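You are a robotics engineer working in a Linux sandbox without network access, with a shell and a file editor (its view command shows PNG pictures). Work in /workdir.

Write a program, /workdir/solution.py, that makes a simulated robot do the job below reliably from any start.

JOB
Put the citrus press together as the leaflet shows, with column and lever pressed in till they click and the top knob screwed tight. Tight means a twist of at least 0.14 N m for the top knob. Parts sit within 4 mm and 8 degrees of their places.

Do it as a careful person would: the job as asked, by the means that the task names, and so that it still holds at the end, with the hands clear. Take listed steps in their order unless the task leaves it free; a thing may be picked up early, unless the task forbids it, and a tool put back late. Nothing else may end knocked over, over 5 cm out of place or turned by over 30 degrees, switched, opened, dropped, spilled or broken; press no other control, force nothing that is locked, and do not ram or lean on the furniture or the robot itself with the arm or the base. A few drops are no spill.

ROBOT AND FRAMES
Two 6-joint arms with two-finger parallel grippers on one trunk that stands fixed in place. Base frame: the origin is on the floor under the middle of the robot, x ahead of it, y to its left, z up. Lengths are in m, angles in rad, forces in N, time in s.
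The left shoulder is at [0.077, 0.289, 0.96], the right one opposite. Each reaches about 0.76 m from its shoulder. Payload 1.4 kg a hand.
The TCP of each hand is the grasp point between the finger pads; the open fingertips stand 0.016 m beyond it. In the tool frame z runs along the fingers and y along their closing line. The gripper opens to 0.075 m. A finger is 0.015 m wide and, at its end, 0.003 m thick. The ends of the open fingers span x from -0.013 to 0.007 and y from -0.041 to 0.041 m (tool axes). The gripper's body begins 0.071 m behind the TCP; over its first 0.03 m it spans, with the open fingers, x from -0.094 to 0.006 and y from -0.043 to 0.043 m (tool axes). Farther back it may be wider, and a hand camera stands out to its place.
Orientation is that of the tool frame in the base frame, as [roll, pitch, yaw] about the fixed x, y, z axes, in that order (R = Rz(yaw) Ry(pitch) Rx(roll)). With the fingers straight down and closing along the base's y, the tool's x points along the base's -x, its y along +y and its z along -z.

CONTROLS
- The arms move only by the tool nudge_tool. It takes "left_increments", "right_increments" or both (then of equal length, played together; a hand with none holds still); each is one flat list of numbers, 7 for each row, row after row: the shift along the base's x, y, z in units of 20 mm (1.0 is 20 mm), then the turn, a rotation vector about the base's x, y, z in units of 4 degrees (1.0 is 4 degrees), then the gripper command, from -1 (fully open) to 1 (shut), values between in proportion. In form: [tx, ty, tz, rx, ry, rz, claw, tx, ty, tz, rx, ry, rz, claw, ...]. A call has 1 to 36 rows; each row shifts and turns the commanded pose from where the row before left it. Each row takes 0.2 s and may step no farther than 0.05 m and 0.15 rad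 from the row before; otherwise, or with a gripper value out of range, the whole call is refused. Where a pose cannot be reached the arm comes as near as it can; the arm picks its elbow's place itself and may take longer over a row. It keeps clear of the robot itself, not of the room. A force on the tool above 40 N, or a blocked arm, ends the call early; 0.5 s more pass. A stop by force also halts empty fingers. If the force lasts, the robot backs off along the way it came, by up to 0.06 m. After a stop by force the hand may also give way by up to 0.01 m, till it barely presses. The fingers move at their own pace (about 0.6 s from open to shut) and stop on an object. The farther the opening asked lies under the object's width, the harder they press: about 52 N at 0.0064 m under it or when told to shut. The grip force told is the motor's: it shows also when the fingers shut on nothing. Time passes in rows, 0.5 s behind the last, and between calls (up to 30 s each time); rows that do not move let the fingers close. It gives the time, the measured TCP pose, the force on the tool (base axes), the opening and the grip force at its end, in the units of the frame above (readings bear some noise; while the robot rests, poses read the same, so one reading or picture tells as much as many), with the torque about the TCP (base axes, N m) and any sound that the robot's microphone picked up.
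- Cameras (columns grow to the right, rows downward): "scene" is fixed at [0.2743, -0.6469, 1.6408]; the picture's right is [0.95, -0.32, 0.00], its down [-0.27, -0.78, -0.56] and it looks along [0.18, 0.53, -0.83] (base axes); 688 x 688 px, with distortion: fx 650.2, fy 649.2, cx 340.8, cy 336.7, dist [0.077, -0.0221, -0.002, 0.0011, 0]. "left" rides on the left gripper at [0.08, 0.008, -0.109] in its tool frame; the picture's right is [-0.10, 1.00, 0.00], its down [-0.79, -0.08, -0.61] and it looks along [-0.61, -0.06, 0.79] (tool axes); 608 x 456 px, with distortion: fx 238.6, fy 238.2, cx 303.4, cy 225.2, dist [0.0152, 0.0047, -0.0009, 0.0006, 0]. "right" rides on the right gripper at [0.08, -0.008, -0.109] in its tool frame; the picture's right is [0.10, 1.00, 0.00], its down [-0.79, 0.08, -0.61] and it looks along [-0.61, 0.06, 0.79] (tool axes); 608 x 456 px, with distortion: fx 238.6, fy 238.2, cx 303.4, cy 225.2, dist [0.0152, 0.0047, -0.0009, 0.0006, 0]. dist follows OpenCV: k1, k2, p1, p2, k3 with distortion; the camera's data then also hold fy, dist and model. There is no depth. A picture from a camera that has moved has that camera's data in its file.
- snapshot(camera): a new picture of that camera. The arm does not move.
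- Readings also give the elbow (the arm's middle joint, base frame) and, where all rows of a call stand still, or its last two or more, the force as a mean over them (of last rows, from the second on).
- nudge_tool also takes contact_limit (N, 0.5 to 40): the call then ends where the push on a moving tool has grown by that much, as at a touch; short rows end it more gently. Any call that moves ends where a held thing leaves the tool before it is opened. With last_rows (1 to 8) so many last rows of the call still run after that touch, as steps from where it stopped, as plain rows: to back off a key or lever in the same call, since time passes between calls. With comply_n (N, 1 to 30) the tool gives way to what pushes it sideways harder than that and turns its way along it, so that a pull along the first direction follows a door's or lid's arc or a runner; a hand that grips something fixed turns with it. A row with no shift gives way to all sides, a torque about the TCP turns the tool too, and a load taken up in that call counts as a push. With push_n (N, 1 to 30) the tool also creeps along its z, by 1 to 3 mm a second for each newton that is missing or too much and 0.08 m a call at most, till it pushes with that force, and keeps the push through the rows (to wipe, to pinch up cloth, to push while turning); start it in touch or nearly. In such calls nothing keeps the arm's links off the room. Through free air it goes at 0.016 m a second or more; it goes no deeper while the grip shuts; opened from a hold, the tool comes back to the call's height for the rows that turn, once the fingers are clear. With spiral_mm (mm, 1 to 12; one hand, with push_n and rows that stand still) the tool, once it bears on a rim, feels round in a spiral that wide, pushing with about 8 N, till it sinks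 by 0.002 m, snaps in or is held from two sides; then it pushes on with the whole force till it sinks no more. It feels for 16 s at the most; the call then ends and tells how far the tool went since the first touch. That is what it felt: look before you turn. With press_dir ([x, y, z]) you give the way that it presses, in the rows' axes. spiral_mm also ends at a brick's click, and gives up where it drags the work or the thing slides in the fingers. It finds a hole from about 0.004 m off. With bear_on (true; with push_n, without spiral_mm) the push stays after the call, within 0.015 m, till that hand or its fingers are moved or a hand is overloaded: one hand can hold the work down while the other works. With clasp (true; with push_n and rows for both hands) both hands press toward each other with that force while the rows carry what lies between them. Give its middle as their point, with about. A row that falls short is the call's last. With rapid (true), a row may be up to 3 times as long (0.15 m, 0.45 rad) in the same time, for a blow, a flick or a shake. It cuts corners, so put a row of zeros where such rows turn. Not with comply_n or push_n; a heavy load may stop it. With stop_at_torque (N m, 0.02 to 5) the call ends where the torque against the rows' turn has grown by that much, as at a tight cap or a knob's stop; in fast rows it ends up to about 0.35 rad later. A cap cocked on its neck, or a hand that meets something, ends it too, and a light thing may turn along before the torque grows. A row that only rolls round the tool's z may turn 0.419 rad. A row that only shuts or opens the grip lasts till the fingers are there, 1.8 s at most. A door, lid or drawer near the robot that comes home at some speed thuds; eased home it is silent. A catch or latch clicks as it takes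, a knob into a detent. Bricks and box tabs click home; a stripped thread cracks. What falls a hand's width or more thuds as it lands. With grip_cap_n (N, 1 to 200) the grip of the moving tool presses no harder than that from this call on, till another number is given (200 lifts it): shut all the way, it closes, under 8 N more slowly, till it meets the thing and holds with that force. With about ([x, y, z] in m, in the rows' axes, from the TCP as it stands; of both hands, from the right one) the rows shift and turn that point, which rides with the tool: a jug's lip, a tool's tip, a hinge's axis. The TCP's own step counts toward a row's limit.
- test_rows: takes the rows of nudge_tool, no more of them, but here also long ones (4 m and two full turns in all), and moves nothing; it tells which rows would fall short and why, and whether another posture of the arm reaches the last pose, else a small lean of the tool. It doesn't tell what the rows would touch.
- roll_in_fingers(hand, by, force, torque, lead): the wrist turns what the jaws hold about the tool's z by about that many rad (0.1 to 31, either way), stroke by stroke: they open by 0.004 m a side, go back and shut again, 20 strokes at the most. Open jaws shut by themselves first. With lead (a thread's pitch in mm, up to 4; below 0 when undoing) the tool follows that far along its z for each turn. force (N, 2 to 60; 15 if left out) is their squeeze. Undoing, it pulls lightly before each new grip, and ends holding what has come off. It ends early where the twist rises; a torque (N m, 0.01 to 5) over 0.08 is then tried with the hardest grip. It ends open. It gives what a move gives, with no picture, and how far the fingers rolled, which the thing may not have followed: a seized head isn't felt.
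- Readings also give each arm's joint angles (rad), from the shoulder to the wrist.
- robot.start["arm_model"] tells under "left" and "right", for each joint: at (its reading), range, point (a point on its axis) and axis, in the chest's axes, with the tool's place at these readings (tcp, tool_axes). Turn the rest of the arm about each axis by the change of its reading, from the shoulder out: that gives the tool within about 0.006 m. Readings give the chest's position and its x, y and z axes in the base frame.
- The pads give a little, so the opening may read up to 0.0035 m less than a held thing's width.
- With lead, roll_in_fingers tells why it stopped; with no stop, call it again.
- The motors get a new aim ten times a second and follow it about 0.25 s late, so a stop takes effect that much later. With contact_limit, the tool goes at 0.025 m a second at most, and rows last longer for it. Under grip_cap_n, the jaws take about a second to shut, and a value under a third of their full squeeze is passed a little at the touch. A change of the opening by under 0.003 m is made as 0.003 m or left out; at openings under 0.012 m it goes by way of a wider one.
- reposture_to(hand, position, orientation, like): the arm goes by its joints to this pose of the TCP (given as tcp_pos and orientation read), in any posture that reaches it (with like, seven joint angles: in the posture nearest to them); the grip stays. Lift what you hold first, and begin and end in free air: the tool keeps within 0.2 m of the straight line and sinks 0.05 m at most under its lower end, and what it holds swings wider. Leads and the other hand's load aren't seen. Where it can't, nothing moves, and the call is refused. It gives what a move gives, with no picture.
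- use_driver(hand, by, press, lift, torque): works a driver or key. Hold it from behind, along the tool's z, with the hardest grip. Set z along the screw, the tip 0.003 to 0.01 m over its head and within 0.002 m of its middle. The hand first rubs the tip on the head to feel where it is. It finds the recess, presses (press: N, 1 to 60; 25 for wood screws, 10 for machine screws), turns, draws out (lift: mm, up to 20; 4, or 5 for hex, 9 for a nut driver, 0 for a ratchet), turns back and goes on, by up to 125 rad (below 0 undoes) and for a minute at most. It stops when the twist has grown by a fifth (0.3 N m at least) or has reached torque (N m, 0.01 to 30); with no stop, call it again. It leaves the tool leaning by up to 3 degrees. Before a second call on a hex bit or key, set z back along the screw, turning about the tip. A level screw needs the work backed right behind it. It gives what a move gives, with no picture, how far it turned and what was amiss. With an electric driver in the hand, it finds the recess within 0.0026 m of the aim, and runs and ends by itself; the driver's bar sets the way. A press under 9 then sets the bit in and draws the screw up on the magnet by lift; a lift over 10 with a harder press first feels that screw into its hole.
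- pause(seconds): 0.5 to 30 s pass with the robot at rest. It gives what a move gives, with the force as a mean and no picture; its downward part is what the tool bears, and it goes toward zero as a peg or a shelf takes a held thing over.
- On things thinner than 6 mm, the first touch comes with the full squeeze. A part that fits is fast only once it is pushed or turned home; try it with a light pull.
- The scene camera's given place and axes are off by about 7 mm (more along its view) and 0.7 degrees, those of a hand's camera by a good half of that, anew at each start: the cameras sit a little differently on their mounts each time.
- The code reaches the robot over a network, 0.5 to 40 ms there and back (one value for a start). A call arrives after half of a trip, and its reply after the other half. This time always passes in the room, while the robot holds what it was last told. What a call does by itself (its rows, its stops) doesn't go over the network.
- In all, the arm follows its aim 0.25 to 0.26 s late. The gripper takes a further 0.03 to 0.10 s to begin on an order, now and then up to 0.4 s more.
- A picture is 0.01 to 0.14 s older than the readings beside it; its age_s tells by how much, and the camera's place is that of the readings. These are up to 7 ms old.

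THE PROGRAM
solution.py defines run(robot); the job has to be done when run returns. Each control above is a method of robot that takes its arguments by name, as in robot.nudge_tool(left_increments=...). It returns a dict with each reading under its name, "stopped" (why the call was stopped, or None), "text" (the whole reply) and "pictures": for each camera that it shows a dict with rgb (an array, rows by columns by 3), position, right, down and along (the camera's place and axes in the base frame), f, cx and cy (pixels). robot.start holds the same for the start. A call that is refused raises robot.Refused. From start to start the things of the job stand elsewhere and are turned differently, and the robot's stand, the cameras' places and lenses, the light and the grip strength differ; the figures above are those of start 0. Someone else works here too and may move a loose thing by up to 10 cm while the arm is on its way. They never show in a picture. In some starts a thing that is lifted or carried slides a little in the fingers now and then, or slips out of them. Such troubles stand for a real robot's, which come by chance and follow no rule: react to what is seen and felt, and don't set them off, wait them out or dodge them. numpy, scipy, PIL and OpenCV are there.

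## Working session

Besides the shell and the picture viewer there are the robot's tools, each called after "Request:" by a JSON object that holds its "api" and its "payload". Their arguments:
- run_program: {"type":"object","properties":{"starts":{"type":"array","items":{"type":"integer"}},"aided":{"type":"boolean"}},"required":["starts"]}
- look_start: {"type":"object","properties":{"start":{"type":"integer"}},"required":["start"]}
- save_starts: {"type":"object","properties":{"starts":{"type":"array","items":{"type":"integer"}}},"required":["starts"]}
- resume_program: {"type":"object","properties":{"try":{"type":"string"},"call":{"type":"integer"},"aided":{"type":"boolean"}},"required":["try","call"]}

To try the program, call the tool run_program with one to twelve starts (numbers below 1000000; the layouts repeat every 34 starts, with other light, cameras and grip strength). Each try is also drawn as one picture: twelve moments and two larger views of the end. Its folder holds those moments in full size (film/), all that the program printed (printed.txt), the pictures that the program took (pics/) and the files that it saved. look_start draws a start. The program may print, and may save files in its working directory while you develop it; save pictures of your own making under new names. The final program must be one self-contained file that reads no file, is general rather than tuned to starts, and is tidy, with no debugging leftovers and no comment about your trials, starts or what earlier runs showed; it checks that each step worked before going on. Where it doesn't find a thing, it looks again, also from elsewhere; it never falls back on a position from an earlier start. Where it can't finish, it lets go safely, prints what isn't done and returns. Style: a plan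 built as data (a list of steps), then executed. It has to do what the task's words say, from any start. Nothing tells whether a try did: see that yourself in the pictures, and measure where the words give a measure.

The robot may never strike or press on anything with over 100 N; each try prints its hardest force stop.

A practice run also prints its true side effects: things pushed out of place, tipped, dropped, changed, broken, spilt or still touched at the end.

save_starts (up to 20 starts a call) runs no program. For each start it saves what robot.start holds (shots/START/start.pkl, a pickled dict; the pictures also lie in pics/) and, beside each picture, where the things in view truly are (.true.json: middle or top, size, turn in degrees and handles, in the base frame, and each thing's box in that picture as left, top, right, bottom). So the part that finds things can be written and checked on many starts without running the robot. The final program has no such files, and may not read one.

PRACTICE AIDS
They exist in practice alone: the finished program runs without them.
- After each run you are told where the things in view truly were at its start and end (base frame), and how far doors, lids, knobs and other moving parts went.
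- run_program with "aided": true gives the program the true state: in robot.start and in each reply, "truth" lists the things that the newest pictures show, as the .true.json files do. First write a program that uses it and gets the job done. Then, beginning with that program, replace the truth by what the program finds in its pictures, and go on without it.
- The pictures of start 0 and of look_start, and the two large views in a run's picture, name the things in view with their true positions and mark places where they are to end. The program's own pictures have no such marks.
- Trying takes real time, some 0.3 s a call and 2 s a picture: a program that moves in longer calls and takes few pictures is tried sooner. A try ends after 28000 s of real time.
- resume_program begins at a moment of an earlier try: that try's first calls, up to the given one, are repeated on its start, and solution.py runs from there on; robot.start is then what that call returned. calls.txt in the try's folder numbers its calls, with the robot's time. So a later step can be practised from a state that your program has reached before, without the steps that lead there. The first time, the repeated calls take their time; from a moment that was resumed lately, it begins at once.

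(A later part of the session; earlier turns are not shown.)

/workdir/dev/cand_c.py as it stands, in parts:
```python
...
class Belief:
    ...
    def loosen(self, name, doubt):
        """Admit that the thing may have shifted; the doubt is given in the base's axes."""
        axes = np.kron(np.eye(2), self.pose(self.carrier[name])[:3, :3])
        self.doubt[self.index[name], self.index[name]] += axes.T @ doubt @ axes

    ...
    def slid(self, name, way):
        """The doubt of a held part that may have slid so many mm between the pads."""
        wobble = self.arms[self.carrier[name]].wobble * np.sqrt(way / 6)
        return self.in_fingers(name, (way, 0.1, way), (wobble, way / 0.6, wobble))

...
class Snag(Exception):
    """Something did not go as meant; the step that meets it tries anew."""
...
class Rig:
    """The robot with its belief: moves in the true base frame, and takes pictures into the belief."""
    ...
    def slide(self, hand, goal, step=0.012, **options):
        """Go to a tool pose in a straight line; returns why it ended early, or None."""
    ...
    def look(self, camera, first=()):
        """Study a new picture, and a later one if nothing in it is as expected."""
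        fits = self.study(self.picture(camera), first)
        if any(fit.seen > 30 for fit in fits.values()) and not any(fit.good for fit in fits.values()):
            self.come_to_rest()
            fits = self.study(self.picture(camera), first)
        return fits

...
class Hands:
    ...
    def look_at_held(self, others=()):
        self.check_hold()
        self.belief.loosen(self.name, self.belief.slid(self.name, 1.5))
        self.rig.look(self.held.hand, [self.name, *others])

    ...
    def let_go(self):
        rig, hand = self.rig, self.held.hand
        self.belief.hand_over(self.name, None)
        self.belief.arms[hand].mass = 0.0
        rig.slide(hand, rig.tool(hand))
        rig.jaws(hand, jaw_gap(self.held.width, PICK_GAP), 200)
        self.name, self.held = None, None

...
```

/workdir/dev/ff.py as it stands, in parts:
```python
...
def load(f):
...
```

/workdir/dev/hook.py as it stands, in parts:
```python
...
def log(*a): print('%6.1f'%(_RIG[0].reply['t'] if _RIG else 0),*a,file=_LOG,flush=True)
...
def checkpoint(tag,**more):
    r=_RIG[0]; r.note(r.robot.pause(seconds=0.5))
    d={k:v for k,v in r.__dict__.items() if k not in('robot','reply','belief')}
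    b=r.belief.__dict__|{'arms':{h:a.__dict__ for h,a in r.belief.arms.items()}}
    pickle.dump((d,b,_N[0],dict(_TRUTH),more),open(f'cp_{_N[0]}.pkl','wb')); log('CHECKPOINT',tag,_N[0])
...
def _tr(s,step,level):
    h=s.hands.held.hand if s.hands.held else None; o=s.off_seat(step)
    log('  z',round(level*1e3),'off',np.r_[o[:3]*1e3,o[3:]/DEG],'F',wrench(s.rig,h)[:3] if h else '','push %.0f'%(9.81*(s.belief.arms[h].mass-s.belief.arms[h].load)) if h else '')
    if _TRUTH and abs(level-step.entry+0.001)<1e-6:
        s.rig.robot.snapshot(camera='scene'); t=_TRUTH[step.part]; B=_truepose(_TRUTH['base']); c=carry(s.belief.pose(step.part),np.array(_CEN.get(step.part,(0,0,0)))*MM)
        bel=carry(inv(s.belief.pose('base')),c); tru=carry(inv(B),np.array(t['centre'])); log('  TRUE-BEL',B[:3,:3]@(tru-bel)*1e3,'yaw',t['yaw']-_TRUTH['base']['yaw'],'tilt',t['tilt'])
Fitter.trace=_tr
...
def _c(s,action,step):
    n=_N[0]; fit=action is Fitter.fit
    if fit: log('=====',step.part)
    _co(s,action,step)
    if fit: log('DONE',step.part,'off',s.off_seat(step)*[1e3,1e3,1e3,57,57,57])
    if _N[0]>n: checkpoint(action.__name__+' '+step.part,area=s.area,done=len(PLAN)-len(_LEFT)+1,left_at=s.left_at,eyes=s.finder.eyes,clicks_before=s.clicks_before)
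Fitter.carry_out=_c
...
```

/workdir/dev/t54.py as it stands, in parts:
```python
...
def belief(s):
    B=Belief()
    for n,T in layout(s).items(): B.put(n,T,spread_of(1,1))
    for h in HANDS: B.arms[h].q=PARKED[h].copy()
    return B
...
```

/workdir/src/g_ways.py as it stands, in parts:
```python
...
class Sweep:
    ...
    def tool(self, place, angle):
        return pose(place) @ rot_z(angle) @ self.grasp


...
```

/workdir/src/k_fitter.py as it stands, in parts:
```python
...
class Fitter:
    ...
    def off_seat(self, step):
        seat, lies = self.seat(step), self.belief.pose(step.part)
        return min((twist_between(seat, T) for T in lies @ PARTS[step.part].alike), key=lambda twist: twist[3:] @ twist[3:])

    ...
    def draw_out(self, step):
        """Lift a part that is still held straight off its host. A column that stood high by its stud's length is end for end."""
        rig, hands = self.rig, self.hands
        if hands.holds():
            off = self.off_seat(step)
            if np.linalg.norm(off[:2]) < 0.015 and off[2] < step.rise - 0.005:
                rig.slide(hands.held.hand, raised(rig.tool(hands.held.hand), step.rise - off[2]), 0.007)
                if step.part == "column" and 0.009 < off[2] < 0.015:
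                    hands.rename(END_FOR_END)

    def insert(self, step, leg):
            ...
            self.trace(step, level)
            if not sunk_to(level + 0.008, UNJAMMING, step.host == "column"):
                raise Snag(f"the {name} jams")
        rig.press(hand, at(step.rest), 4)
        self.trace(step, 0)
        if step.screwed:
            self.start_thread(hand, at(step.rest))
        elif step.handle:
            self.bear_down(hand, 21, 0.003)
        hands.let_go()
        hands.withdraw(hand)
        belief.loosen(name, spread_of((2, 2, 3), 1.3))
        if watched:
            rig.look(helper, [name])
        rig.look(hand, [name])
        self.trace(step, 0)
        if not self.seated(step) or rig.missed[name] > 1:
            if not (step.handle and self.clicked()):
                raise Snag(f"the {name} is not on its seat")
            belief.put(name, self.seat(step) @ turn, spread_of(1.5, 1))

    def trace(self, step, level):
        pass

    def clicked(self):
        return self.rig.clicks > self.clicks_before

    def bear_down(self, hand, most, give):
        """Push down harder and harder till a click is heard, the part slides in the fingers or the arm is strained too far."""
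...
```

View /workdir/v/a.png

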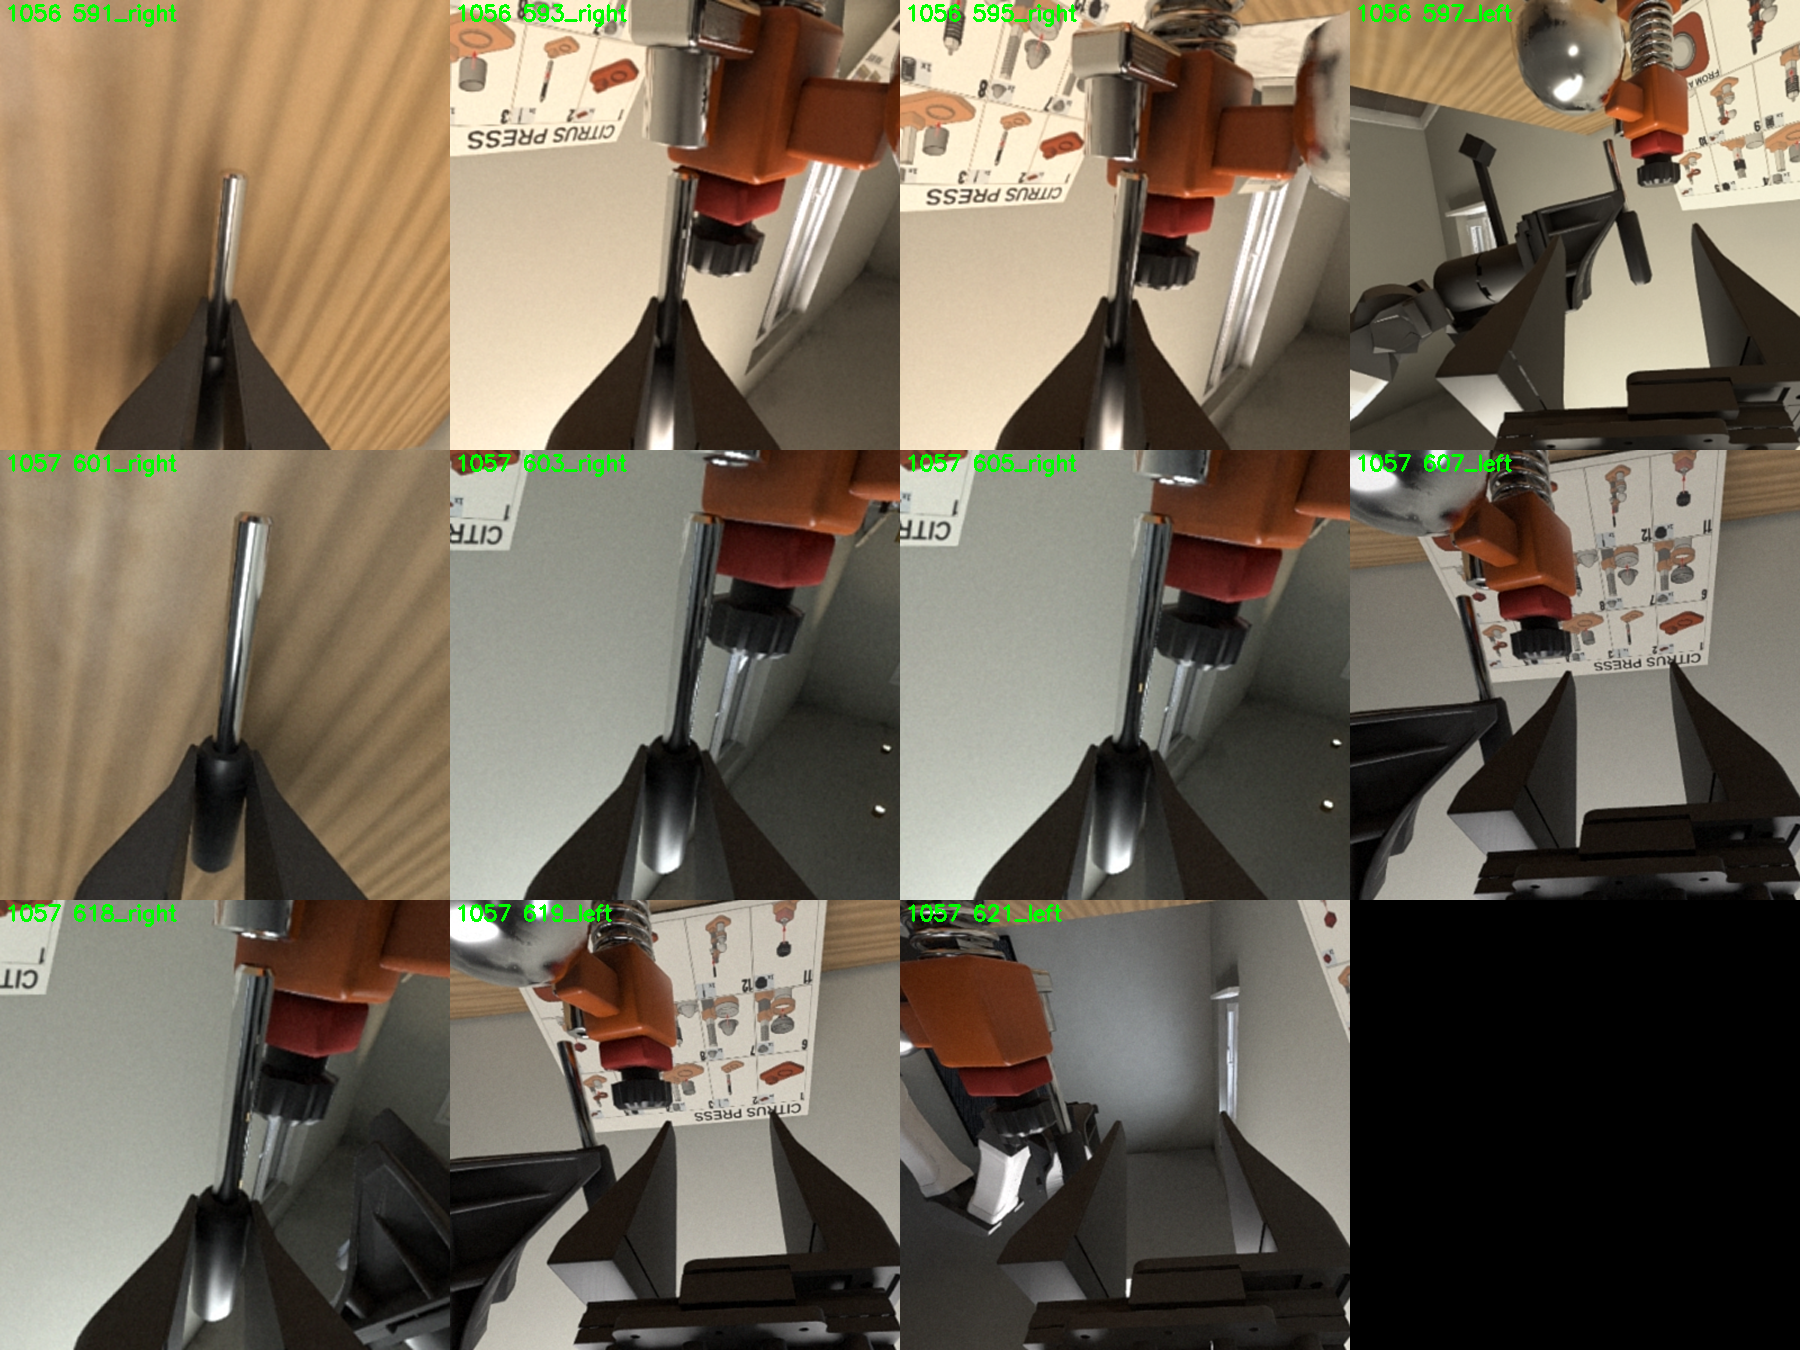

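```bash
cd /workdir; python - <<'E'
p='/workdir/src/k_fitter.py'; s=open(p).read()
s=s.replace('''            self.bear_down(hand, 21, 0.003)
        hands.let_go()''','''            self.bear_down(hand, 21, 0.003)
            if not self.clicked():
                self.check_footing(step, helper if watched else "scene")
        hands.let_go()''')
s=s.replace('''    def trace(self, step, level):''','''    def check_footing(self, step, camera):
        """See that the held part has not swung aside or slid up in the fingers, but stands in its socket."""
        rig, name, hand = self.rig, step.part, self.hands.held.hand
        rig.slide(hand, rig.tool(hand))
        self.belief.loosen(name, self.belief.slid(name, 6))
        rig.look(camera, [name, step.host])
        self.hands.look_at_held([step.host])
        off = self.off_seat(step)
        self.trace(step, 0)
        if np.linalg.norm(off[:2]) > 0.005 or off[2] > step.entry / 2:
            raise Snag(f"the {name} has missed its socket")

    def trace(self, step, level):''')
s=s.replace("if np.linalg.norm(off[:2]) < 0.015 and off[2] < step.rise - 0.005:","if np.linalg.norm(off[:2]) < 0.03 and off[2] < step.rise - 0.005:")
open(p,'w').write(s)
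p='/workdir/dev/hook.py'; s=open(p).read()
s=s.replace("if _TRUTH and abs(level-step.entry+0.001)<1e-6:","if _TRUTH and step.handle:")
s=s.replace("'yaw',t['yaw']-_TRUTH['base']['yaw'],'tilt',t['tilt'])","'yaw',round((t['yaw']-_TRUTH['base']['yaw']+45)%90-45,1),'tilt',t['tilt'],'true',tru*1e3)")
s=s.replace("    if _N[0]>n: checkpoint(","    if fit and _TRUTH: s.rig.robot.snapshot(camera='scene'); log('  COLYAW',[round((_TRUTH[k]['yaw']-_TRUTH['base']['yaw']+45)%90-45,1) for k in('column','spacer','ring arm','head')],_TRUTH['column']['tilt'])\n    if _N[0]>n: checkpoint(")
s+='''
_jab=Rig.jab
def _j(s,hand,goal,force):
    r=_jab(s,hand,goal,force)
    if _TRUTH: s.robot.snapshot(camera='scene'); log('  JABYAW',round((_TRUTH['column']['yaw']-_TRUTH['base']['yaw']+45)%90-45,1),_TRUTH['column']['centre'],_TRUTH['lever']['centre'],_TRUTH['lever']['tilt'])
    return r
Rig.jab=_j
'''
open(p,'w').write(s)
E
python dev/build.py hook; python - <<'E'
import json,glob
print([t for t in json.load(open(glob.glob('/workdir/shots/2/pics/*scene*.true.json')[0]))['things'] if 'column' in t['name']])
E
```

```text
2895 lines
[{'name': 'square column', 'centre': [0.314, 0.033, 0.75], 'size': [0.02, 0.02, 0.216], 'yaw': 99.0, 'tilt': 90, 'foot_top_z': [0.74, 0.76], 'box': [369, 380, 391, 474]}]
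```

Request:
{"api": "run_program", "payload": {"starts": [1056,1057,1053,1055], "aided": true}}

```text
start 1056: the program ran to its end; ended at 990 s after 596 calls; force stops 0; side effects: none; picture: runs/069_start1056/film.png
truly, at the start (base frame, m): press base middle [0.505, -0.116, 0.762], turned -87.0 degrees; juice cup middle [0.307, -0.147, 0.766], turned 140.0 degrees; square spacer middle [0.438, 0.102, 0.76], turned 88.0 degrees; ring arm middle [0.481, 0.191, 0.753], turned -103.0 degrees; juice funnel middle [0.545, -0.262, 0.761], turned 118.0 degrees; strainer cone middle [0.379, -0.256, 0.76], turned -50.0 degrees; return spring middle [0.632, 0.025, 0.764], turned -124.0 degrees; press head middle [0.443, -0.448, 0.762], turned 154.0 degrees; rubber buffer middle [0.405, 0.009, 0.748], turned -28.0 degrees; square column middle [0.314, 0.033, 0.75], turned 99.0 degrees; top knob middle [0.66, -0.213, 0.752], turned -11.0 degrees; press lever middle [0.599, -0.461, 0.751], turned -173.0 degrees
truly, at the end (base frame, m): press base middle [0.505, -0.116, 0.762], turned -87.0 degrees; juice cup middle [0.479, -0.117, 0.784], turned 161.0 degrees; square spacer middle [0.56, -0.113, 0.805], turned 93.0 degrees; ring arm middle [0.509, -0.117, 0.837], turned -87.0 degrees; juice funnel middle [0.48, -0.119, 0.837], turned 108.0 degrees; strainer cone middle [0.479, -0.12, 0.866], turned -45.0 degrees; return spring middle [0.56, -0.113, 0.876], turned -116.0 degrees; press head middle [0.514, -0.123, 0.922], turned -87.0 degrees; rubber buffer middle [0.56, -0.113, 0.953], turned -87.0 degrees; square column middle [0.56, -0.113, 0.866], turned 3.0 degrees; top knob middle [0.56, -0.113, 0.974], turned -16.0 degrees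; press lever middle [0.56, -0.153, 0.983], turned -4.0 degrees
column: the column is not on its seat

start 1057: the program ran to its end; ended at 1098 s after 688 calls; force stops 0; side effects: none; picture: runs/069_start1057/film.png
truly, at the start (base frame, m): press base middle [0.432, -0.039, 0.762], turned -79.0 degrees; juice cup middle [0.432, -0.218, 0.766], turned 128.0 degrees; square spacer middle [0.46, 0.1, 0.76], turned -71.0 degrees; ring arm middle [0.384, 0.249, 0.753], turned 176.0 degrees; juice funnel middle [0.257, -0.044, 0.761], turned 10.0 degrees; strainer cone middle [0.542, -0.185, 0.76], turned 159.0 degrees; return spring middle [0.619, 0.085, 0.764], turned 47.0 degrees; press head middle [0.413, -0.349, 0.762], turned 12.0 degrees; rubber buffer middle [0.537, 0.166, 0.748], turned -112.0 degrees; square column middle [0.272, 0.222, 0.75], turned 104.0 degrees; top knob middle [0.249, -0.24, 0.752], turned 52.0 degrees; press lever middle [0.538, -0.326, 0.751], turned -166.0 degrees
truly, at the end (base frame, m): press base middle [0.432, -0.039, 0.762], turned -79.0 degrees; juice cup middle [0.407, -0.044, 0.784], turned 163.0 degrees; square spacer middle [0.486, -0.029, 0.805], turned -77.0 degrees; ring arm middle [0.436, -0.039, 0.837], turned -78.0 degrees; juice funnel middle [0.408, -0.045, 0.837], turned 16.0 degrees; strainer cone middle [0.408, -0.045, 0.866], turned 159.0 degrees; return spring middle [0.486, -0.029, 0.876], turned -15.0 degrees; press head middle [0.442, -0.046, 0.922], turned -77.0 degrees; rubber buffer middle [0.486, -0.028, 0.953], turned -167.0 degrees; square column middle [0.486, -0.029, 0.866], turned -77.0 degrees; top knob middle [0.486, -0.029, 0.974], turned 68.0 degrees;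 press lever middle [0.493, -0.066, 0.983], turned 5.0 degrees

start 1053: the program ran to its end; ended at 1152 s after 780 calls; force stops 0; side effects: none; picture: runs/069_start1053/film.png
truly, at the start (base frame, m): press base middle [0.527, -0.156, 0.762], turned 159.0 degrees; juice cup middle [0.376, -0.121, 0.766], turned -25.0 degrees; square spacer middle [0.353, -0.045, 0.76], turned -176.0 degrees; ring arm middle [0.473, 0.139, 0.753], turned 112.0 degrees; juice funnel middle [0.341, -0.239, 0.761], turned -15.0 degrees; strainer cone middle [0.266, -0.406, 0.76], turned 13.0 degrees; return spring middle [0.643, 0.268, 0.764], turned -177.0 degrees; press head middle [0.428, -0.401, 0.762], turned -8.0 degrees; rubber buffer middle [0.393, 0.267, 0.748], turned 126.0 degrees; square column middle [0.275, 0.19, 0.75], turned 83.0 degrees; top knob middle [0.284, -0.068, 0.752], turned 31.0 degrees; press lever middle [0.601, -0.377, 0.751], turned 170.0 degrees
truly, at the end (base frame, m): press base middle [0.527, -0.156, 0.762], turned 159.0 degrees; juice cup middle [0.537, -0.132, 0.784], turned -14.0 degrees; square spacer middle [0.508, -0.208, 0.805], turned 160.0 degrees; ring arm middle [0.526, -0.16, 0.837], turned 159.0 degrees; juice funnel middle [0.537, -0.134, 0.837], turned 19.0 degrees; strainer cone middle [0.538, -0.133, 0.866], turned 141.0 degrees; return spring middle [0.508, -0.208, 0.876], turned 126.0 degrees; press head middle [0.518, -0.162, 0.922], turned 159.0 degrees; rubber buffer middle [0.508, -0.207, 0.954], turned 69.0 degrees; square column middle [0.508, -0.208, 0.866], turned -21.0 degrees; top knob middle [0.508, -0.208, 0.974], turned -20.0 degrees; press lever middle [0.472, -0.192, 0.983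], turned -43.0 degrees

start 1055: the program ran to its end; ended at 1127 s after 651 calls; force stops 0; side effects: none; picture: runs/069_start1055/film.png
truly, at the start (base frame, m): press base middle [0.412, -0.069, 0.762], turned 2.0 degrees; juice cup middle [0.652, -0.002, 0.766], turned 102.0 degrees; square spacer middle [0.361, 0.208, 0.76], turned 15.0 degrees; ring arm middle [0.561, 0.137, 0.753], turned 171.0 degrees; juice funnel middle [0.567, -0.133, 0.761], turned -9.0 degrees; strainer cone middle [0.453, -0.304, 0.76], turned -3.0 degrees; return spring middle [0.568, -0.22, 0.764], turned -113.0 degrees; press head middle [0.52, -0.45, 0.762], turned -82.0 degrees; rubber buffer middle [0.677, -0.074, 0.748], turned -27.0 degrees; square column middle [0.426, 0.162, 0.75], turned 92.0 degrees; top knob middle [0.518, 0.013, 0.752], turned -178.0 degrees; press lever middle [0.687, -0.344, 0.751], turned 168.0 degrees
truly, at the end (base frame, m): press base middle [0.412, -0.069, 0.762], turned 2.0 degrees; juice cup middle [0.413, -0.094, 0.784], turned 119.0 degrees; square spacer middle [0.409, -0.014, 0.805], turned 92.0 degrees; ring arm middle [0.411, -0.065, 0.837], turned 1.0 degrees; juice funnel middle [0.411, -0.095, 0.837], turned 17.0 degrees; strainer cone middle [0.41, -0.095, 0.866], turned 87.0 degrees; return spring middle [0.41, -0.014, 0.877], turned -119.0 degrees; press head middle [0.418, -0.06, 0.922], turned 2.0 degrees; rubber buffer middle [0.41, -0.014, 0.954], turned 92.0 degrees; square column middle [0.41, -0.014, 0.866], turned 2.0 degrees; top knob middle [0.41, -0.014, 0.974], turned -145.0 degrees; press lever middle [0.448, -0.014, 0.983], turned -50.0 degrees
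```

```bash
cd /workdir; for s in 1056 1057 1053 1055; do echo "#### $s"; sed -n '/===== column/,/DONE column/p' runs/069_start$s/log.txt | grep -v " look \|sure\|CHECK" | tr -s ' ' | sed 's/cpu.*//' | cut -c1-150; grep COLYAW runs/069_start$s/log.txt | tr -s ' ' | cut -d' ' -f3- | tr '\n' ';'; echo; done
```

```text
#### 1056
 96.9 ===== column
 96.9 best column left skew 0 cost 1.1 final True w 20 at [ -0. 17. 105.5] pick (-81, -10) place (3, 80) [ 559.9 -112.4] 
 111.2 settle True [-0.5 0.2 0.8 -0.2 -0. 0.3] bias [0. 0. 0. 0. 0. 0.] 
 113.3 settle True [-0.4 -1. 0.2 -0. -0.1 -0.1] bias [ 1.4 2.2 -4.5 -0.5 2. 1. ] 
 115.8 take column opening 19.5 inhand [ 0. -0.7 0.6 -0.5 0. -0. ] F [ 0.3 -0.1 -4.1] dz 9.6 
 115.8 best column left skew 0 cost 0.1 final True w 20 at [ 0. 16.3 106.1] pick (-81, -10) place (3, 81) [ 560.1 -112.3] 
 129.5 watch True [ 24.7 -216.6 26.5] 
 131.5 settle True [0.1 0.3 0.8 0. 0.1 0. ] bias [ 2.1 4.3 -1.3 -9.4 -0.9 -1.5] 
 132.6 z 26 off [-0.5 0.8 27.5 0. 0.2 0.1] F [-1. 0.5 -0.4] push 0
 132.6 TRUE-BEL [0.1 0.3 0.5] yaw -1.0 tilt 1 true [ -1.1 0.1 154. ]
 133.6 z 21 off [-1.2 -1.7 22.4 -0.1 0.3 -0.6] F [ 0.6 0.1 -1.3] push 2
 133.6 TRUE-BEL [ 0.8 0.7 -0.4] yaw -1.0 tilt 1 true [ 0.9 0. 148. ]
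 134.6 z 21 off [-1.4 -1.8 13.1 -0.4 0.5 -0.7] F [ 2.1 -0.7 -0.3] push 3
 134.6 TRUE-BEL [ 1.5 1.2 -0.1] yaw -1.0 tilt 1 true [ -0.1 1.1 139. ]
 135.7 z 1 off [-1.5 -2.7 1.2 -0.3 0. -0.4] F [-4.8 7. 0.3] push 0
 135.7 TRUE-BEL [1.6 2.3 0.8] yaw -1.0 tilt 0 true [ -0.1 0.1 128. ]
 136.7 z 0 off [ 0.6 -1.1 1.3 -0.3 -0.1 -0.2] F [-1.8 1.1 3.5] push 4
 136.7 TRUE-BEL [-0.3 0.6 -0.3] yaw -1.0 tilt 0 true [ -0.1 0.1 127. ]
 138.2 JABYAW -1.0 [0.561, -0.114, 0.867] [0.599, -0.461, 0.751] 90
 138.2 jab 9.0 [ 0.4 -0.5 -0.6 0.5 0.2 0.2] False
 140.4 JABYAW -1.0 [0.56, -0.113, 0.867] [0.599, -0.461, 0.751] 90
 140.4 jab 12.7 [-0.1 0.5 0.5 -0. -0.4 0.4] False
 142.6 JABYAW -1.0 [0.56, -0.113, 0.867] [0.599, -0.461, 0.751] 90
 142.6 jab 16.4 [-0.2 0.6 0.5 -0.2 -0.5 0.4] False
 145.2 JABYAW 0.0 [0.56, -0.113, 0.868] [0.599, -0.461, 0.751] 90
 145.2 jab 20.099999999999998 [ 0.3 0.8 1. -0.2 -0.5 0.5] False
 145.9 z 0 off [ 2.1 -0.1 2.8 -0.7 -0.9 0.2] F [-0.5 -1.3 -1.1] push 0
 145.9 TRUE-BEL [-0.3 -1.1 -0.8] yaw 0.0 tilt 0 true [ -0.1 0.1 128. ]
 150.2 z 0 off [ 4.1 0.4 0.1 -0.3 -0. 1. ] F 
 150.2 TRUE-BEL [-4. -1. 0.9] yaw -1.0 tilt 0 true [ -0.1 0.1 127. ]
 150.2 SNAG the column is not on its seat
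 184.0 among column 0.8490361490423378
 184.0 find_among column True 
 193.1 settle True [ 0.1 0.1 1.1 -0.1 -0.1 -0.1] bias [-1.8 -0.5 3.1 -1.4 2.2 -2. ] 
 195.3 JABYAW 0.0 [0.561, -0.113, 0.867] [0.599, -0.461, 0.751] 90
 195.3 jab 9.0 [ 1.4 0.5 -0.2 -0.4 -0. 0.3] False
 196.7 JABYAW 0.0 [0.562, -0.113, 0.867] [0.599, -0.461, 0.751] 90
 196.7 jab 12.7 [ 2.3 -1.8 -0.1 -0.2 -0.4 0.1] False
 198.9 JABYAW 0.0 [0.562, -0.114, 0.868] [0.599, -0.461, 0.751] 90
 198.9 jab 16.4 [ 2.8 -2.5 0.1 -0.1 -0.4 0.1] False
 198.9 REPLY 114 {'heard': 'snap'}
 201.1 JABYAW 0.0 [0.56, -0.113, 0.866] [0.599, -0.461, 0.751] 90
 201.1 jab 20.099999999999998 [-0.9 -1.6 -1.1 -0.2 0.1 0.2] True
 203.4 DONE column off [ 0.8 2.5 0.2 -0.1 0.3 -0.4]
COLYAW [0.0, -5.0, -16.0, -29.0] 0;COLYAW [0.0, -5.0, -16.0, -29.0] 0;COLYAW [0.0, 0.0, -16.0, -29.0] 0;COLYAW [0.0, 0.0, 0.0, -29.0] 0;COLYAW [0.0, 0.0, 0.0, -29.0] 0;COLYAW [0.0, 0.0, 0.0, -29.0] 0;COLYAW [0.0, 0.0, 0.0, -29.0] 0;COLYAW [0.0, 0.0, 0.0, 0.0] 0;COLYAW [0.0, 0.0, 0.0, 0.0] 0;COLYAW [0.0, 0.0, 0.0, 0.0] 0;COLYAW [0.0, 0.0, 0.0, 0.0] 0;
#### 1057
 89.8 ===== column
 89.8 best column left skew 0 cost 0.9 final True w 20 at [ -0. 17. 112.] pick (-76, -35) place (-78, 55) [492.9 -27.9] 
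 104.6 settle True [-1.6 -0.5 -0.1 -0.2 0.3 -0. ] bias [0. 0. 0. 0. 0. 0.] 
 106.0 settle True [-0.3 -0. -0. -0. 0.2 -0.1] bias [0. 0. 0. 0. 0. 0.] 
 108.5 take column opening 19.6 inhand [-0. 0.2 0. 0.1 -0.2 -0.1] F [ 0.4 -1.1 -3.8] dz 8.7 
 108.5 best column left skew 0 cost 0.1 final True w 20 at [ -0. 17.2 112. ] pick (-76, -35) place (-78, 55) [492.9 -28. ] 
 121.3 watch True [-251.6 -97.5 75.1] 
 124.1 settle True [-0.4 -0.1 0.4 0.1 0. -0.2] bias [ 0.2 1. -1.9 -6.1 -2.1 -0.5] 
 125.2 z 26 off [-0.1 1. 26.7 0.1 0.2 0.2] F [-3.2 1. -2. ] push 0
 125.2 TRUE-BEL [-1.3 -0.4 0.3] yaw -3.0 tilt 0 true [ -0.7 -0.9 153. ]
 126.2 z 21 off [ 0.3 -0.9 24.6 0.3 -0.2 -0.1] F [-0.1 -0.1 -0.3] push 2
 126.2 TRUE-BEL [-0.9 0.9 -0.6] yaw -3.0 tilt 0 true [ 0.3 -1.1 150. ]
 127.2 z 21 off [ 1.6 -0.1 24.5 -0. -0.3 0.3] F [0.3 0.2 2.9] push 3
 127.2 TRUE-BEL [-2. -0.5 -0.4] yaw -3.0 tilt 0 true [ 0.3 -1.1 150. ]
 129.0 z 21 off [ 0.6 -0.9 24.7 -0.1 -0.3 0. ] F [ 0. -0.3 1.1] push 3
 129.0 TRUE-BEL [-1. 1.3 -0.7] yaw -3.0 tilt 0 true [ -0.7 -0.9 150. ]
 131.2 z 21 off [ 1.1 -0.7 25.2 -0.2 -0.3 0. ] F [ 2.8 -1.2 1.1] push 3
 131.2 TRUE-BEL [-1.4 0.9 -1.2] yaw -3.0 tilt 0 true [ -0.7 -0.9 150. ]
 133.8 z 21 off [ 0.5 -1.7 24.9 -0.1 -0.3 0.1] F [ 3.2 -0.5 1.2] push 4
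 133.8 TRUE-BEL [-0.9 1.9 -0.9] yaw -3.0 tilt 0 true [ -0.7 -0.9 150. ]
 137.6 z 21 off [ 1.5 0. 24.5 -0.1 -0.3 0.5] F [3.2 0. 3.6] push 4
 137.6 TRUE-BEL [-1.9 0.2 -0.5] yaw -3.0 tilt 0 true [ -0.7 -0.9 150. ]
 140.2 z 21 off [ 1.8 -0.1 20. -0.1 -0.6 0.6] F [-0.6 -0.6 0.2] push 6
 140.2 TRUE-BEL [-1.7 0.4 -1. ] yaw -2.0 tilt 1 true [ -0.7 -0.9 145. ]
 141.3 z 1 off [-0.4 -0.8 15.4 -0.6 -0.5 0.5] F [1.2 1.2 3.5] push 0
 141.3 TRUE-BEL [-0.7 1.2 0.6] yaw -2.0 tilt 1 true [ -1.9 -1.7 142. ]
 142.3 z 9 off [ 1. -1. 16.9 -0.6 -0.3 0.3] F [-0.8 -1. 2.7] push 5
 142.3 TRUE-BEL [-1.4 1.3 -0.9] yaw -2.0 tilt 1 true [ -1.7 -0.7 142. ]
 144.9 z 9 off [ 1.5 -0.2 10.3 -0.1 -0.6 0.5] F [-3.5 1.1 1.7] push 7
 144.9 TRUE-BEL [-1.4 0.5 -1.3] yaw -2.0 tilt 1 true [ -0.7 -0.9 135. ]
 148.3 z 9 off [ 3.1 -0. 4.3 -0.3 -1. 0.8] F [ 4.2 -2.3 5.3] push 10
 148.3 TRUE-BEL [-3.2 -0.1 -2.3] yaw -2.0 tilt 1 true [ -0.9 -1.9 128. ]
 149.3 z 0 off [ 1.6 0.7 2.4 -0.3 -0.7 0.8] F [ 2.3 -2.4 0.6] push 4
 149.3 TRUE-BEL [-2.3 -0.7 -0.4] yaw -2.0 tilt 1 true [ -0.9 -1.9 128. ]
 150.7 JABYAW -1.0 [0.484, -0.027, 0.867] [0.538, -0.326, 0.751] 90
 150.7 jab 9.0 [-0.9 1. -1.2 -0.3 -0. 0.5] False
 152.1 JABYAW -1.0 [0.484, -0.027, 0.867] [0.538, -0.326, 0.751] 90
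 152.1 jab 12.7 [-0.5 1.8 -0.8 -0.3 -0. 0.5] False
 154.8 JABYAW -1.0 [0.484, -0.027, 0.868] [0.538, -0.326, 0.751] 90
 154.8 jab 16.4 [-1.5 1.6 -1.2 -0.4 -0.4 0.6] False
 157.0 JABYAW -1.0 [0.483, -0.027, 0.867] [0.538, -0.326, 0.751] 90
 157.0 jab 20.099999999999998 [-1.5 2. -0.6 -0.3 -0.5 0.6] False
 157.8 z 0 off [ 0.8 4.7 1.3 0.2 -1.2 4.2] F [ 5.3 -3.6 -3.2] push 0
 157.8 TRUE-BEL [-1.6 -2.8 -0.3] yaw -1.0 tilt 2 true [ -2. -2.6 127. ]
 162.9 z 0 off [0.6 0.9 1.9 0.8 0.7 4.4] F 
 162.9 TRUE-BEL [-3. 1.1 -0.9] yaw 0.0 tilt 1 true [ -0.7 -0.9 127. ]
 178.8 settle True [-0.2 0.2 -0.4 0. 0. -0. ] bias [-1. -0.6 0.1 -1.8 2.3 0.3] 
 181.1 JABYAW 1.0 [0.486, -0.029, 0.867] [0.538, -0.326, 0.751] 90
 181.1 jab 9.0 [ 0.8 1.1 0.2 0. 0. -0. ] False
 182.4 JABYAW 1.0 [0.486, -0.029, 0.867] [0.538, -0.326, 0.751] 90
 182.4 jab 12.7 [ 1.3 0.2 0.2 0.3 0.1 -0.1] False
 184.2 JABYAW 1.0 [0.487, -0.028, 0.867] [0.538, -0.326, 0.751] 90
 184.2 jab 16.4 [ 1.2 2.6 0.1 0.3 -0. 0. ] False
 186.5 JABYAW 2.0 [0.487, -0.028, 0.867] [0.538, -0.326, 0.751] 90
 186.5 jab 20.099999999999998 [ 2.4 2.7 0.3 0.6 -0.5 -0.1] False
 186.5 REPLY 118 {'heard': 'snap'}
 188.7 JABYAW 2.0 [0.486, -0.029, 0.866] [0.538, -0.326, 0.751] 90
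 188.7 jab 23.799999999999997 [ 0.6 1.1 -2.3 0.2 0.1 -0.1] True
 191.2 DONE column off [0.6 0.2 1. 0.3 0.4 2.4]
COLYAW [2.0, 8.0, -15.0, 1.0] 0;COLYAW [2.0, 8.0, -15.0, 1.0] 0;COLYAW [2.0, 2.0, -15.0, 1.0] 0;COLYAW [2.0, 2.0, 2.0, 1.0] 0;COLYAW [2.0, 2.0, 2.0, 1.0] 0;COLYAW [2.0, 2.0, 2.0, 1.0] 0;COLYAW [2.0, 2.0, 2.0, 1.0] 0;COLYAW [2.0, 2.0, 2.0, 2.0] 0;COLYAW [2.0, 2.0, 2.0, 2.0] 0;COLYAW [2.0, 2.0, 2.0, 2.0] 0;[2.0, 2.0, 1.0, 2.0] 0;
#### 1053
 130.4 ===== column
 130.4 best column left skew 0 cost 1.1 final True w 20 at [ -0. 17. 105.5] pick (-97, -20) place (-20, 70) [ 499.6 -209.7] 
 144.4 settle True [-0.1 -0.9 -0.1 -0.2 -0. 0.1] bias [0. 0. 0. 0. 0. 0.] 
 145.8 settle True [-0.1 -0.3 -0.2 -0. 0.1 0. ] bias [0. 0. 0. 0. 0. 0.] 
 148.3 take column opening 19.6 inhand [-0. -2.1 -0.7 -0.1 -0.1 0.2] F [-0.4 -0.2 -4.6] dz 6.4 
 148.3 best column left skew 0 cost 0.0 final True w 20 at [ -0. 14.9 104.8] pick (-97, -20) place (-20, 70) [ 499.7 -209.7] 
 161.5 watch True [ -52.6 -204.1 61. ] 
 165.7 settle True [ 0.8 0.4 1. -0. -0. 0. ] bias [ 0. -4.7 -1.8 -8.5 1.2 -1.3] 
 166.8 z 26 off [ 0.8 -1. 29. -0.3 -0.3 0.1] F [ 1. -0.3 -2.4] push 0
 166.8 TRUE-BEL [ 0.5 -1.3 -1. ] yaw -1.0 tilt 0 true [ -1.3 1.3 154. ]
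 167.8 z 21 off [-1.6 -0.1 25.9 -0.1 0.2 -0.2] F [ 0.8 -2.5 -0.8] push 2
 167.8 TRUE-BEL [ 2. 0.3 -0.9] yaw -1.0 tilt 0 true [ -0.5 -0.6 151. ]
 168.8 z 21 off [-1.1 -0.7 20.6 -0.2 0.2 -0.1] F [-0.7 0.9 -0.5] push 3
 168.8 TRUE-BEL [ 1.4 -0.3 -0.6] yaw -1.0 tilt 0 true [ -0.9 0.4 146. ]
 170.0 z 1 off [-0. 0.5 3.1 0.2 0.1 0. ] F [-4.3 6.2 -0.6] push 0
 170.0 TRUE-BEL [ 0.5 -0.8 -0.1] yaw -1.0 tilt 0 true [ -0.9 0.4 129. ]
 171.0 z 0 off [-0.8 -1.5 1.8 0. 0.1 -0.2] F [-1.1 1.5 2.6] push 4
 171.0 TRUE-BEL [ 1.3 0.9 -0.8] yaw -1.0 tilt 0 true [ -0.9 0.4 127. ]
 172.9 JABYAW -1.0 [0.508, -0.209, 0.867] [0.405, 0.018, 0.751] 90
 172.9 jab 9.0 [ 0.2 1. -0. 0.1 -0.4 0.2] False
 175.1 JABYAW -1.0 [0.508, -0.209, 0.868] [0.405, 0.018, 0.751] 90
 175.1 jab 12.7 [ 0.7 1.2 1.1 0.1 -0.2 0.1] False
 177.3 JABYAW -1.0 [0.507, -0.209, 0.868] [0.405, 0.018, 0.751] 90
 177.3 jab 16.4 [-1.1 -0.3 1.4 0.4 -0.2 0. ] False
 180.3 JABYAW -1.0 [0.507, -0.209, 0.871] [0.405, 0.018, 0.751] 90
 180.3 jab 20.099999999999998 [ 1.2 1.5 4.1 0.1 -0.6 0.4] False
 181.1 z 0 off [ 1.7 -0.4 6.4 0.4 -1.2 1.5] F [-0.8 -0.3 -2.7] push 0
 181.1 TRUE-BEL [ 0.2 -0.4 -2.4] yaw -1.0 tilt 1 true [ -0.3 1.6 130. ]
 185.1 z 0 off [-0.4 0.4 2.8 0.4 -0.1 1.6] F 
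 185.1 TRUE-BEL [ 1.3 -0.2 -1.8] yaw 0.0 tilt 0 true [ -0.9 0.4 127. ]
 200.7 settle True [-0.2 -0.8 -1.3 -0.3 0.1 -0.1] bias [-1. 1.4 4. -5.2 -0.6 -2.8] 
 202.9 JABYAW 0.0 [0.508, -0.208, 0.867] [0.405, 0.018, 0.751] 90
 202.9 jab 9.0 [-0. 0.5 0.2 -0.1 -0. -0.2] False
 204.3 JABYAW 0.0 [0.508, -0.208, 0.867] [0.405, 0.018, 0.751] 90
 204.3 jab 12.7 [-0.2 0.4 -0.4 0.2 -0.2 -0.4] False
 204.3 REPLY 119 {'heard': 'snap'}
 205.7 JABYAW 0.0 [0.508, -0.208, 0.866] [0.405, 0.018, 0.751] 90
 205.7 jab 16.4 [ 0.3 0.3 -1.5 0.2 -0.1 -0.4] True
 208.5 DONE column off [-0.3 0.3 2.4 0.4 -0.2 1. ]
COLYAW [0.0, 25.0, 43.0, 13.0] 0;COLYAW [0.0, 25.0, 43.0, 13.0] 0;COLYAW [0.0, 2.0, 43.0, 13.0] 0;COLYAW [0.0, 2.0, 0.0, 13.0] 0;COLYAW [0.0, 2.0, 0.0, 13.0] 0;COLYAW [0.0, 2.0, 0.0, 13.0] 0;COLYAW [0.0, 2.0, 0.0, 13.0] 0;COLYAW [0.0, 2.0, 0.0, 0.0] 0;COLYAW [0.0, 2.0, 0.0, 0.0] 0;[0.0, 1.0, 0.0, 0.0] 0;[0.0, 1.0, 0.0, 0.0] 0;
#### 1055
 189.1 ===== column
 189.1 doubted spring
 215.3 admit spring [ 486.4 -203.6 763.8] up [0. 0. 1.] 
 215.3 search done 
 215.3 best column left skew 0 cost 1.2 final True w 20 at [ -0. 17. 105.5] pick (-88, -20) place (-87, 70) [401.6 -15.7] 
 249.4 settle True [ 1. 0.5 1.8 0.1 -0. 0.3] bias [0. 0. 0. 0. 0. 0.] 
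 251.7 settle True [ 0. -1. 1.4 -0.1 -0.1 -0.1] bias [-0.4 3.3 0.2 -2.1 0.9 -0.3] 
 254.2 take column opening 19.5 inhand [ 0. -0.6 0.5 0. -0.1 0. ] F [ 2.7 -1.1 -4.3] dz 9.9 
 254.2 best column left skew 0 cost 0.1 final True w 20 at [ 0. 16.4 106. ] pick (-88, -20) place (3, 70) [401.6 -15.8] 
 267.8 watch True [ 7.2 -211.6 58.6] 
 271.1 settle True [ 0.5 -0.4 0.5 -0. -0. -0. ] bias [-1.1 4. 0.3 -8.7 6.7 -0.6] 
 272.3 z 26 off [ 0. 0.6 26.3 0. 0.1 -0. ] F [ 0.9 -0.8 -0.9] push 0
 272.3 TRUE-BEL [-0.3 0.5 0.7] yaw 0.0 tilt 0 true [ -0. 1. 153.]
 273.2 z 21 off [-0.6 -0.4 24.7 -0. 0.2 -0.1] F [ 0.9 -0.1 0.1] push 2
 273.2 TRUE-BEL [-0.8 0.4 -0.7] yaw 0.0 tilt 0 true [ -1.1 0.1 150. ]
 274.2 z 21 off [-0.1 -1. 21.1 -0.4 0.1 -0.1] F [ 2.1 0.3 -0.9] push 3
 274.2 TRUE-BEL [-0.3 1.2 -1.1] yaw 0.0 tilt 0 true [ -0. 1. 146.]
 275.9 z 21 off [ 0.1 -1.1 15.8 -0.5 0.3 0. ] F [ 0.9 -0.4 -1.6] push 3
 275.9 TRUE-BEL [-0.8 1.2 -0.8] yaw 1.0 tilt 1 true [ -0. 1. 141.]
 277.1 z 1 off [ 0.5 -0.2 2.1 -0.2 0. 0.1] F [ 0.5 -2.9 -2.6] push 0
 277.1 TRUE-BEL [-0.7 0.8 -0.1] yaw 1.0 tilt 0 true [ -0. 1. 128.]
 278.0 z 0 off [ 1.6 -1. 2.4 -0.7 -0.4 -0. ] F [-0.1 0.1 -0.1] push 4
 278.0 TRUE-BEL [-2. 0.7 -1.3] yaw 0.0 tilt 0 true [ -1. 1.1 127. ]
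 279.4 JABYAW 0.0 [0.409, -0.013, 0.868] [0.609, -0.334, 0.751] 90
 279.4 jab 9.0 [-0.6 0.9 -0.5 0.1 -0.1 -0.1] False
 280.7 JABYAW 0.0 [0.409, -0.013, 0.867] [0.609, -0.334, 0.751] 90
 280.7 jab 12.7 [-1. 0.4 -0.8 -0. -0. -0.3] False
 282.8 JABYAW 0.0 [0.409, -0.012, 0.868] [0.609, -0.334, 0.751] 90
 282.8 jab 16.4 [-0.8 1.3 -0.8 -0.1 -0.2 -0. ] False
 285.0 JABYAW 0.0 [0.409, -0.012, 0.867] [0.609, -0.334, 0.751] 90
 285.0 jab 20.099999999999998 [-0.8 1.2 -1.1 -0.2 -0.3 0.2] False
 285.7 z 0 off [ 0.9 -0.1 1.4 -0.8 -0.7 -0.1] F [ 0. -1.6 -1.1] push 0
 285.7 TRUE-BEL [-0.6 0.6 -0.4] yaw 0.0 tilt 1 true [ -1. 2.1 127. ]
 290.5 z 0 off [ 0.2 -0.4 0.7 -0.4 0.2 -0.2] F 
 290.5 TRUE-BEL [-0.7 0.8 0.3] yaw 0.0 tilt 0 true [ -0. 1. 127.]
 305.2 settle True [-0. 0. -0.1 -0.2 -0.2 -0.1] bias [ 0.4 1.2 -1.7 0.9 -2.5 0.6] 
 307.5 JABYAW 0.0 [0.41, -0.013, 0.867] [0.609, -0.334, 0.751] 90
 307.5 jab 9.0 [ 0.2 -1.2 -0.1 0. 0. 0.1] False
 308.8 JABYAW 0.0 [0.41, -0.013, 0.867] [0.609, -0.334, 0.751] 90
 308.8 jab 12.7 [ 0.2 -0.7 -0.6 0. 0. 0.1] False
 310.2 JABYAW 0.0 [0.41, -0.014, 0.867] [0.609, -0.334, 0.751] 90
 310.2 jab 16.4 [ 0.3 -1.2 -0.4 -0.1 -0.1 -0.1] False
 311.5 JABYAW 0.0 [0.409, -0.014, 0.867] [0.609, -0.334, 0.751] 90
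 311.5 jab 20.099999999999998 [ 0.1 -1.5 -0.4 -0.1 -0.2 -0.1] False
 311.5 REPLY 157 {'heard': 'snap'}
 313.6 JABYAW 0.0 [0.41, -0.014, 0.866] [0.609, -0.334, 0.751] 90
 313.6 jab 23.799999999999997 [-0.8 -0.7 -0.8 -0.2 -0.3 -0. ] True
 316.1 DONE column off [ 0.1 -0.6 1.1 -0.4 0.4 -0.5]
COLYAW [0.0, 13.0, -11.0, 6.0] 0;COLYAW [0.0, 13.0, -11.0, 6.0] 0;COLYAW [0.0, 1.0, -11.0, 6.0] 0;COLYAW [0.0, 1.0, 0.0, 6.0] 0;COLYAW [0.0, 1.0, 0.0, 6.0] 0;COLYAW [0.0, 1.0, 0.0, 6.0] 0;COLYAW [0.0, 0.0, 0.0, 6.0] 0;COLYAW [0.0, 0.0, -1.0, 0.0] 0;COLYAW [0.0, 0.0, -1.0, 0.0] 0;[0.0, 0.0, 0.0, 0.0] 0;[0.0, 0.0, -1.0, 0.0] 0;
```

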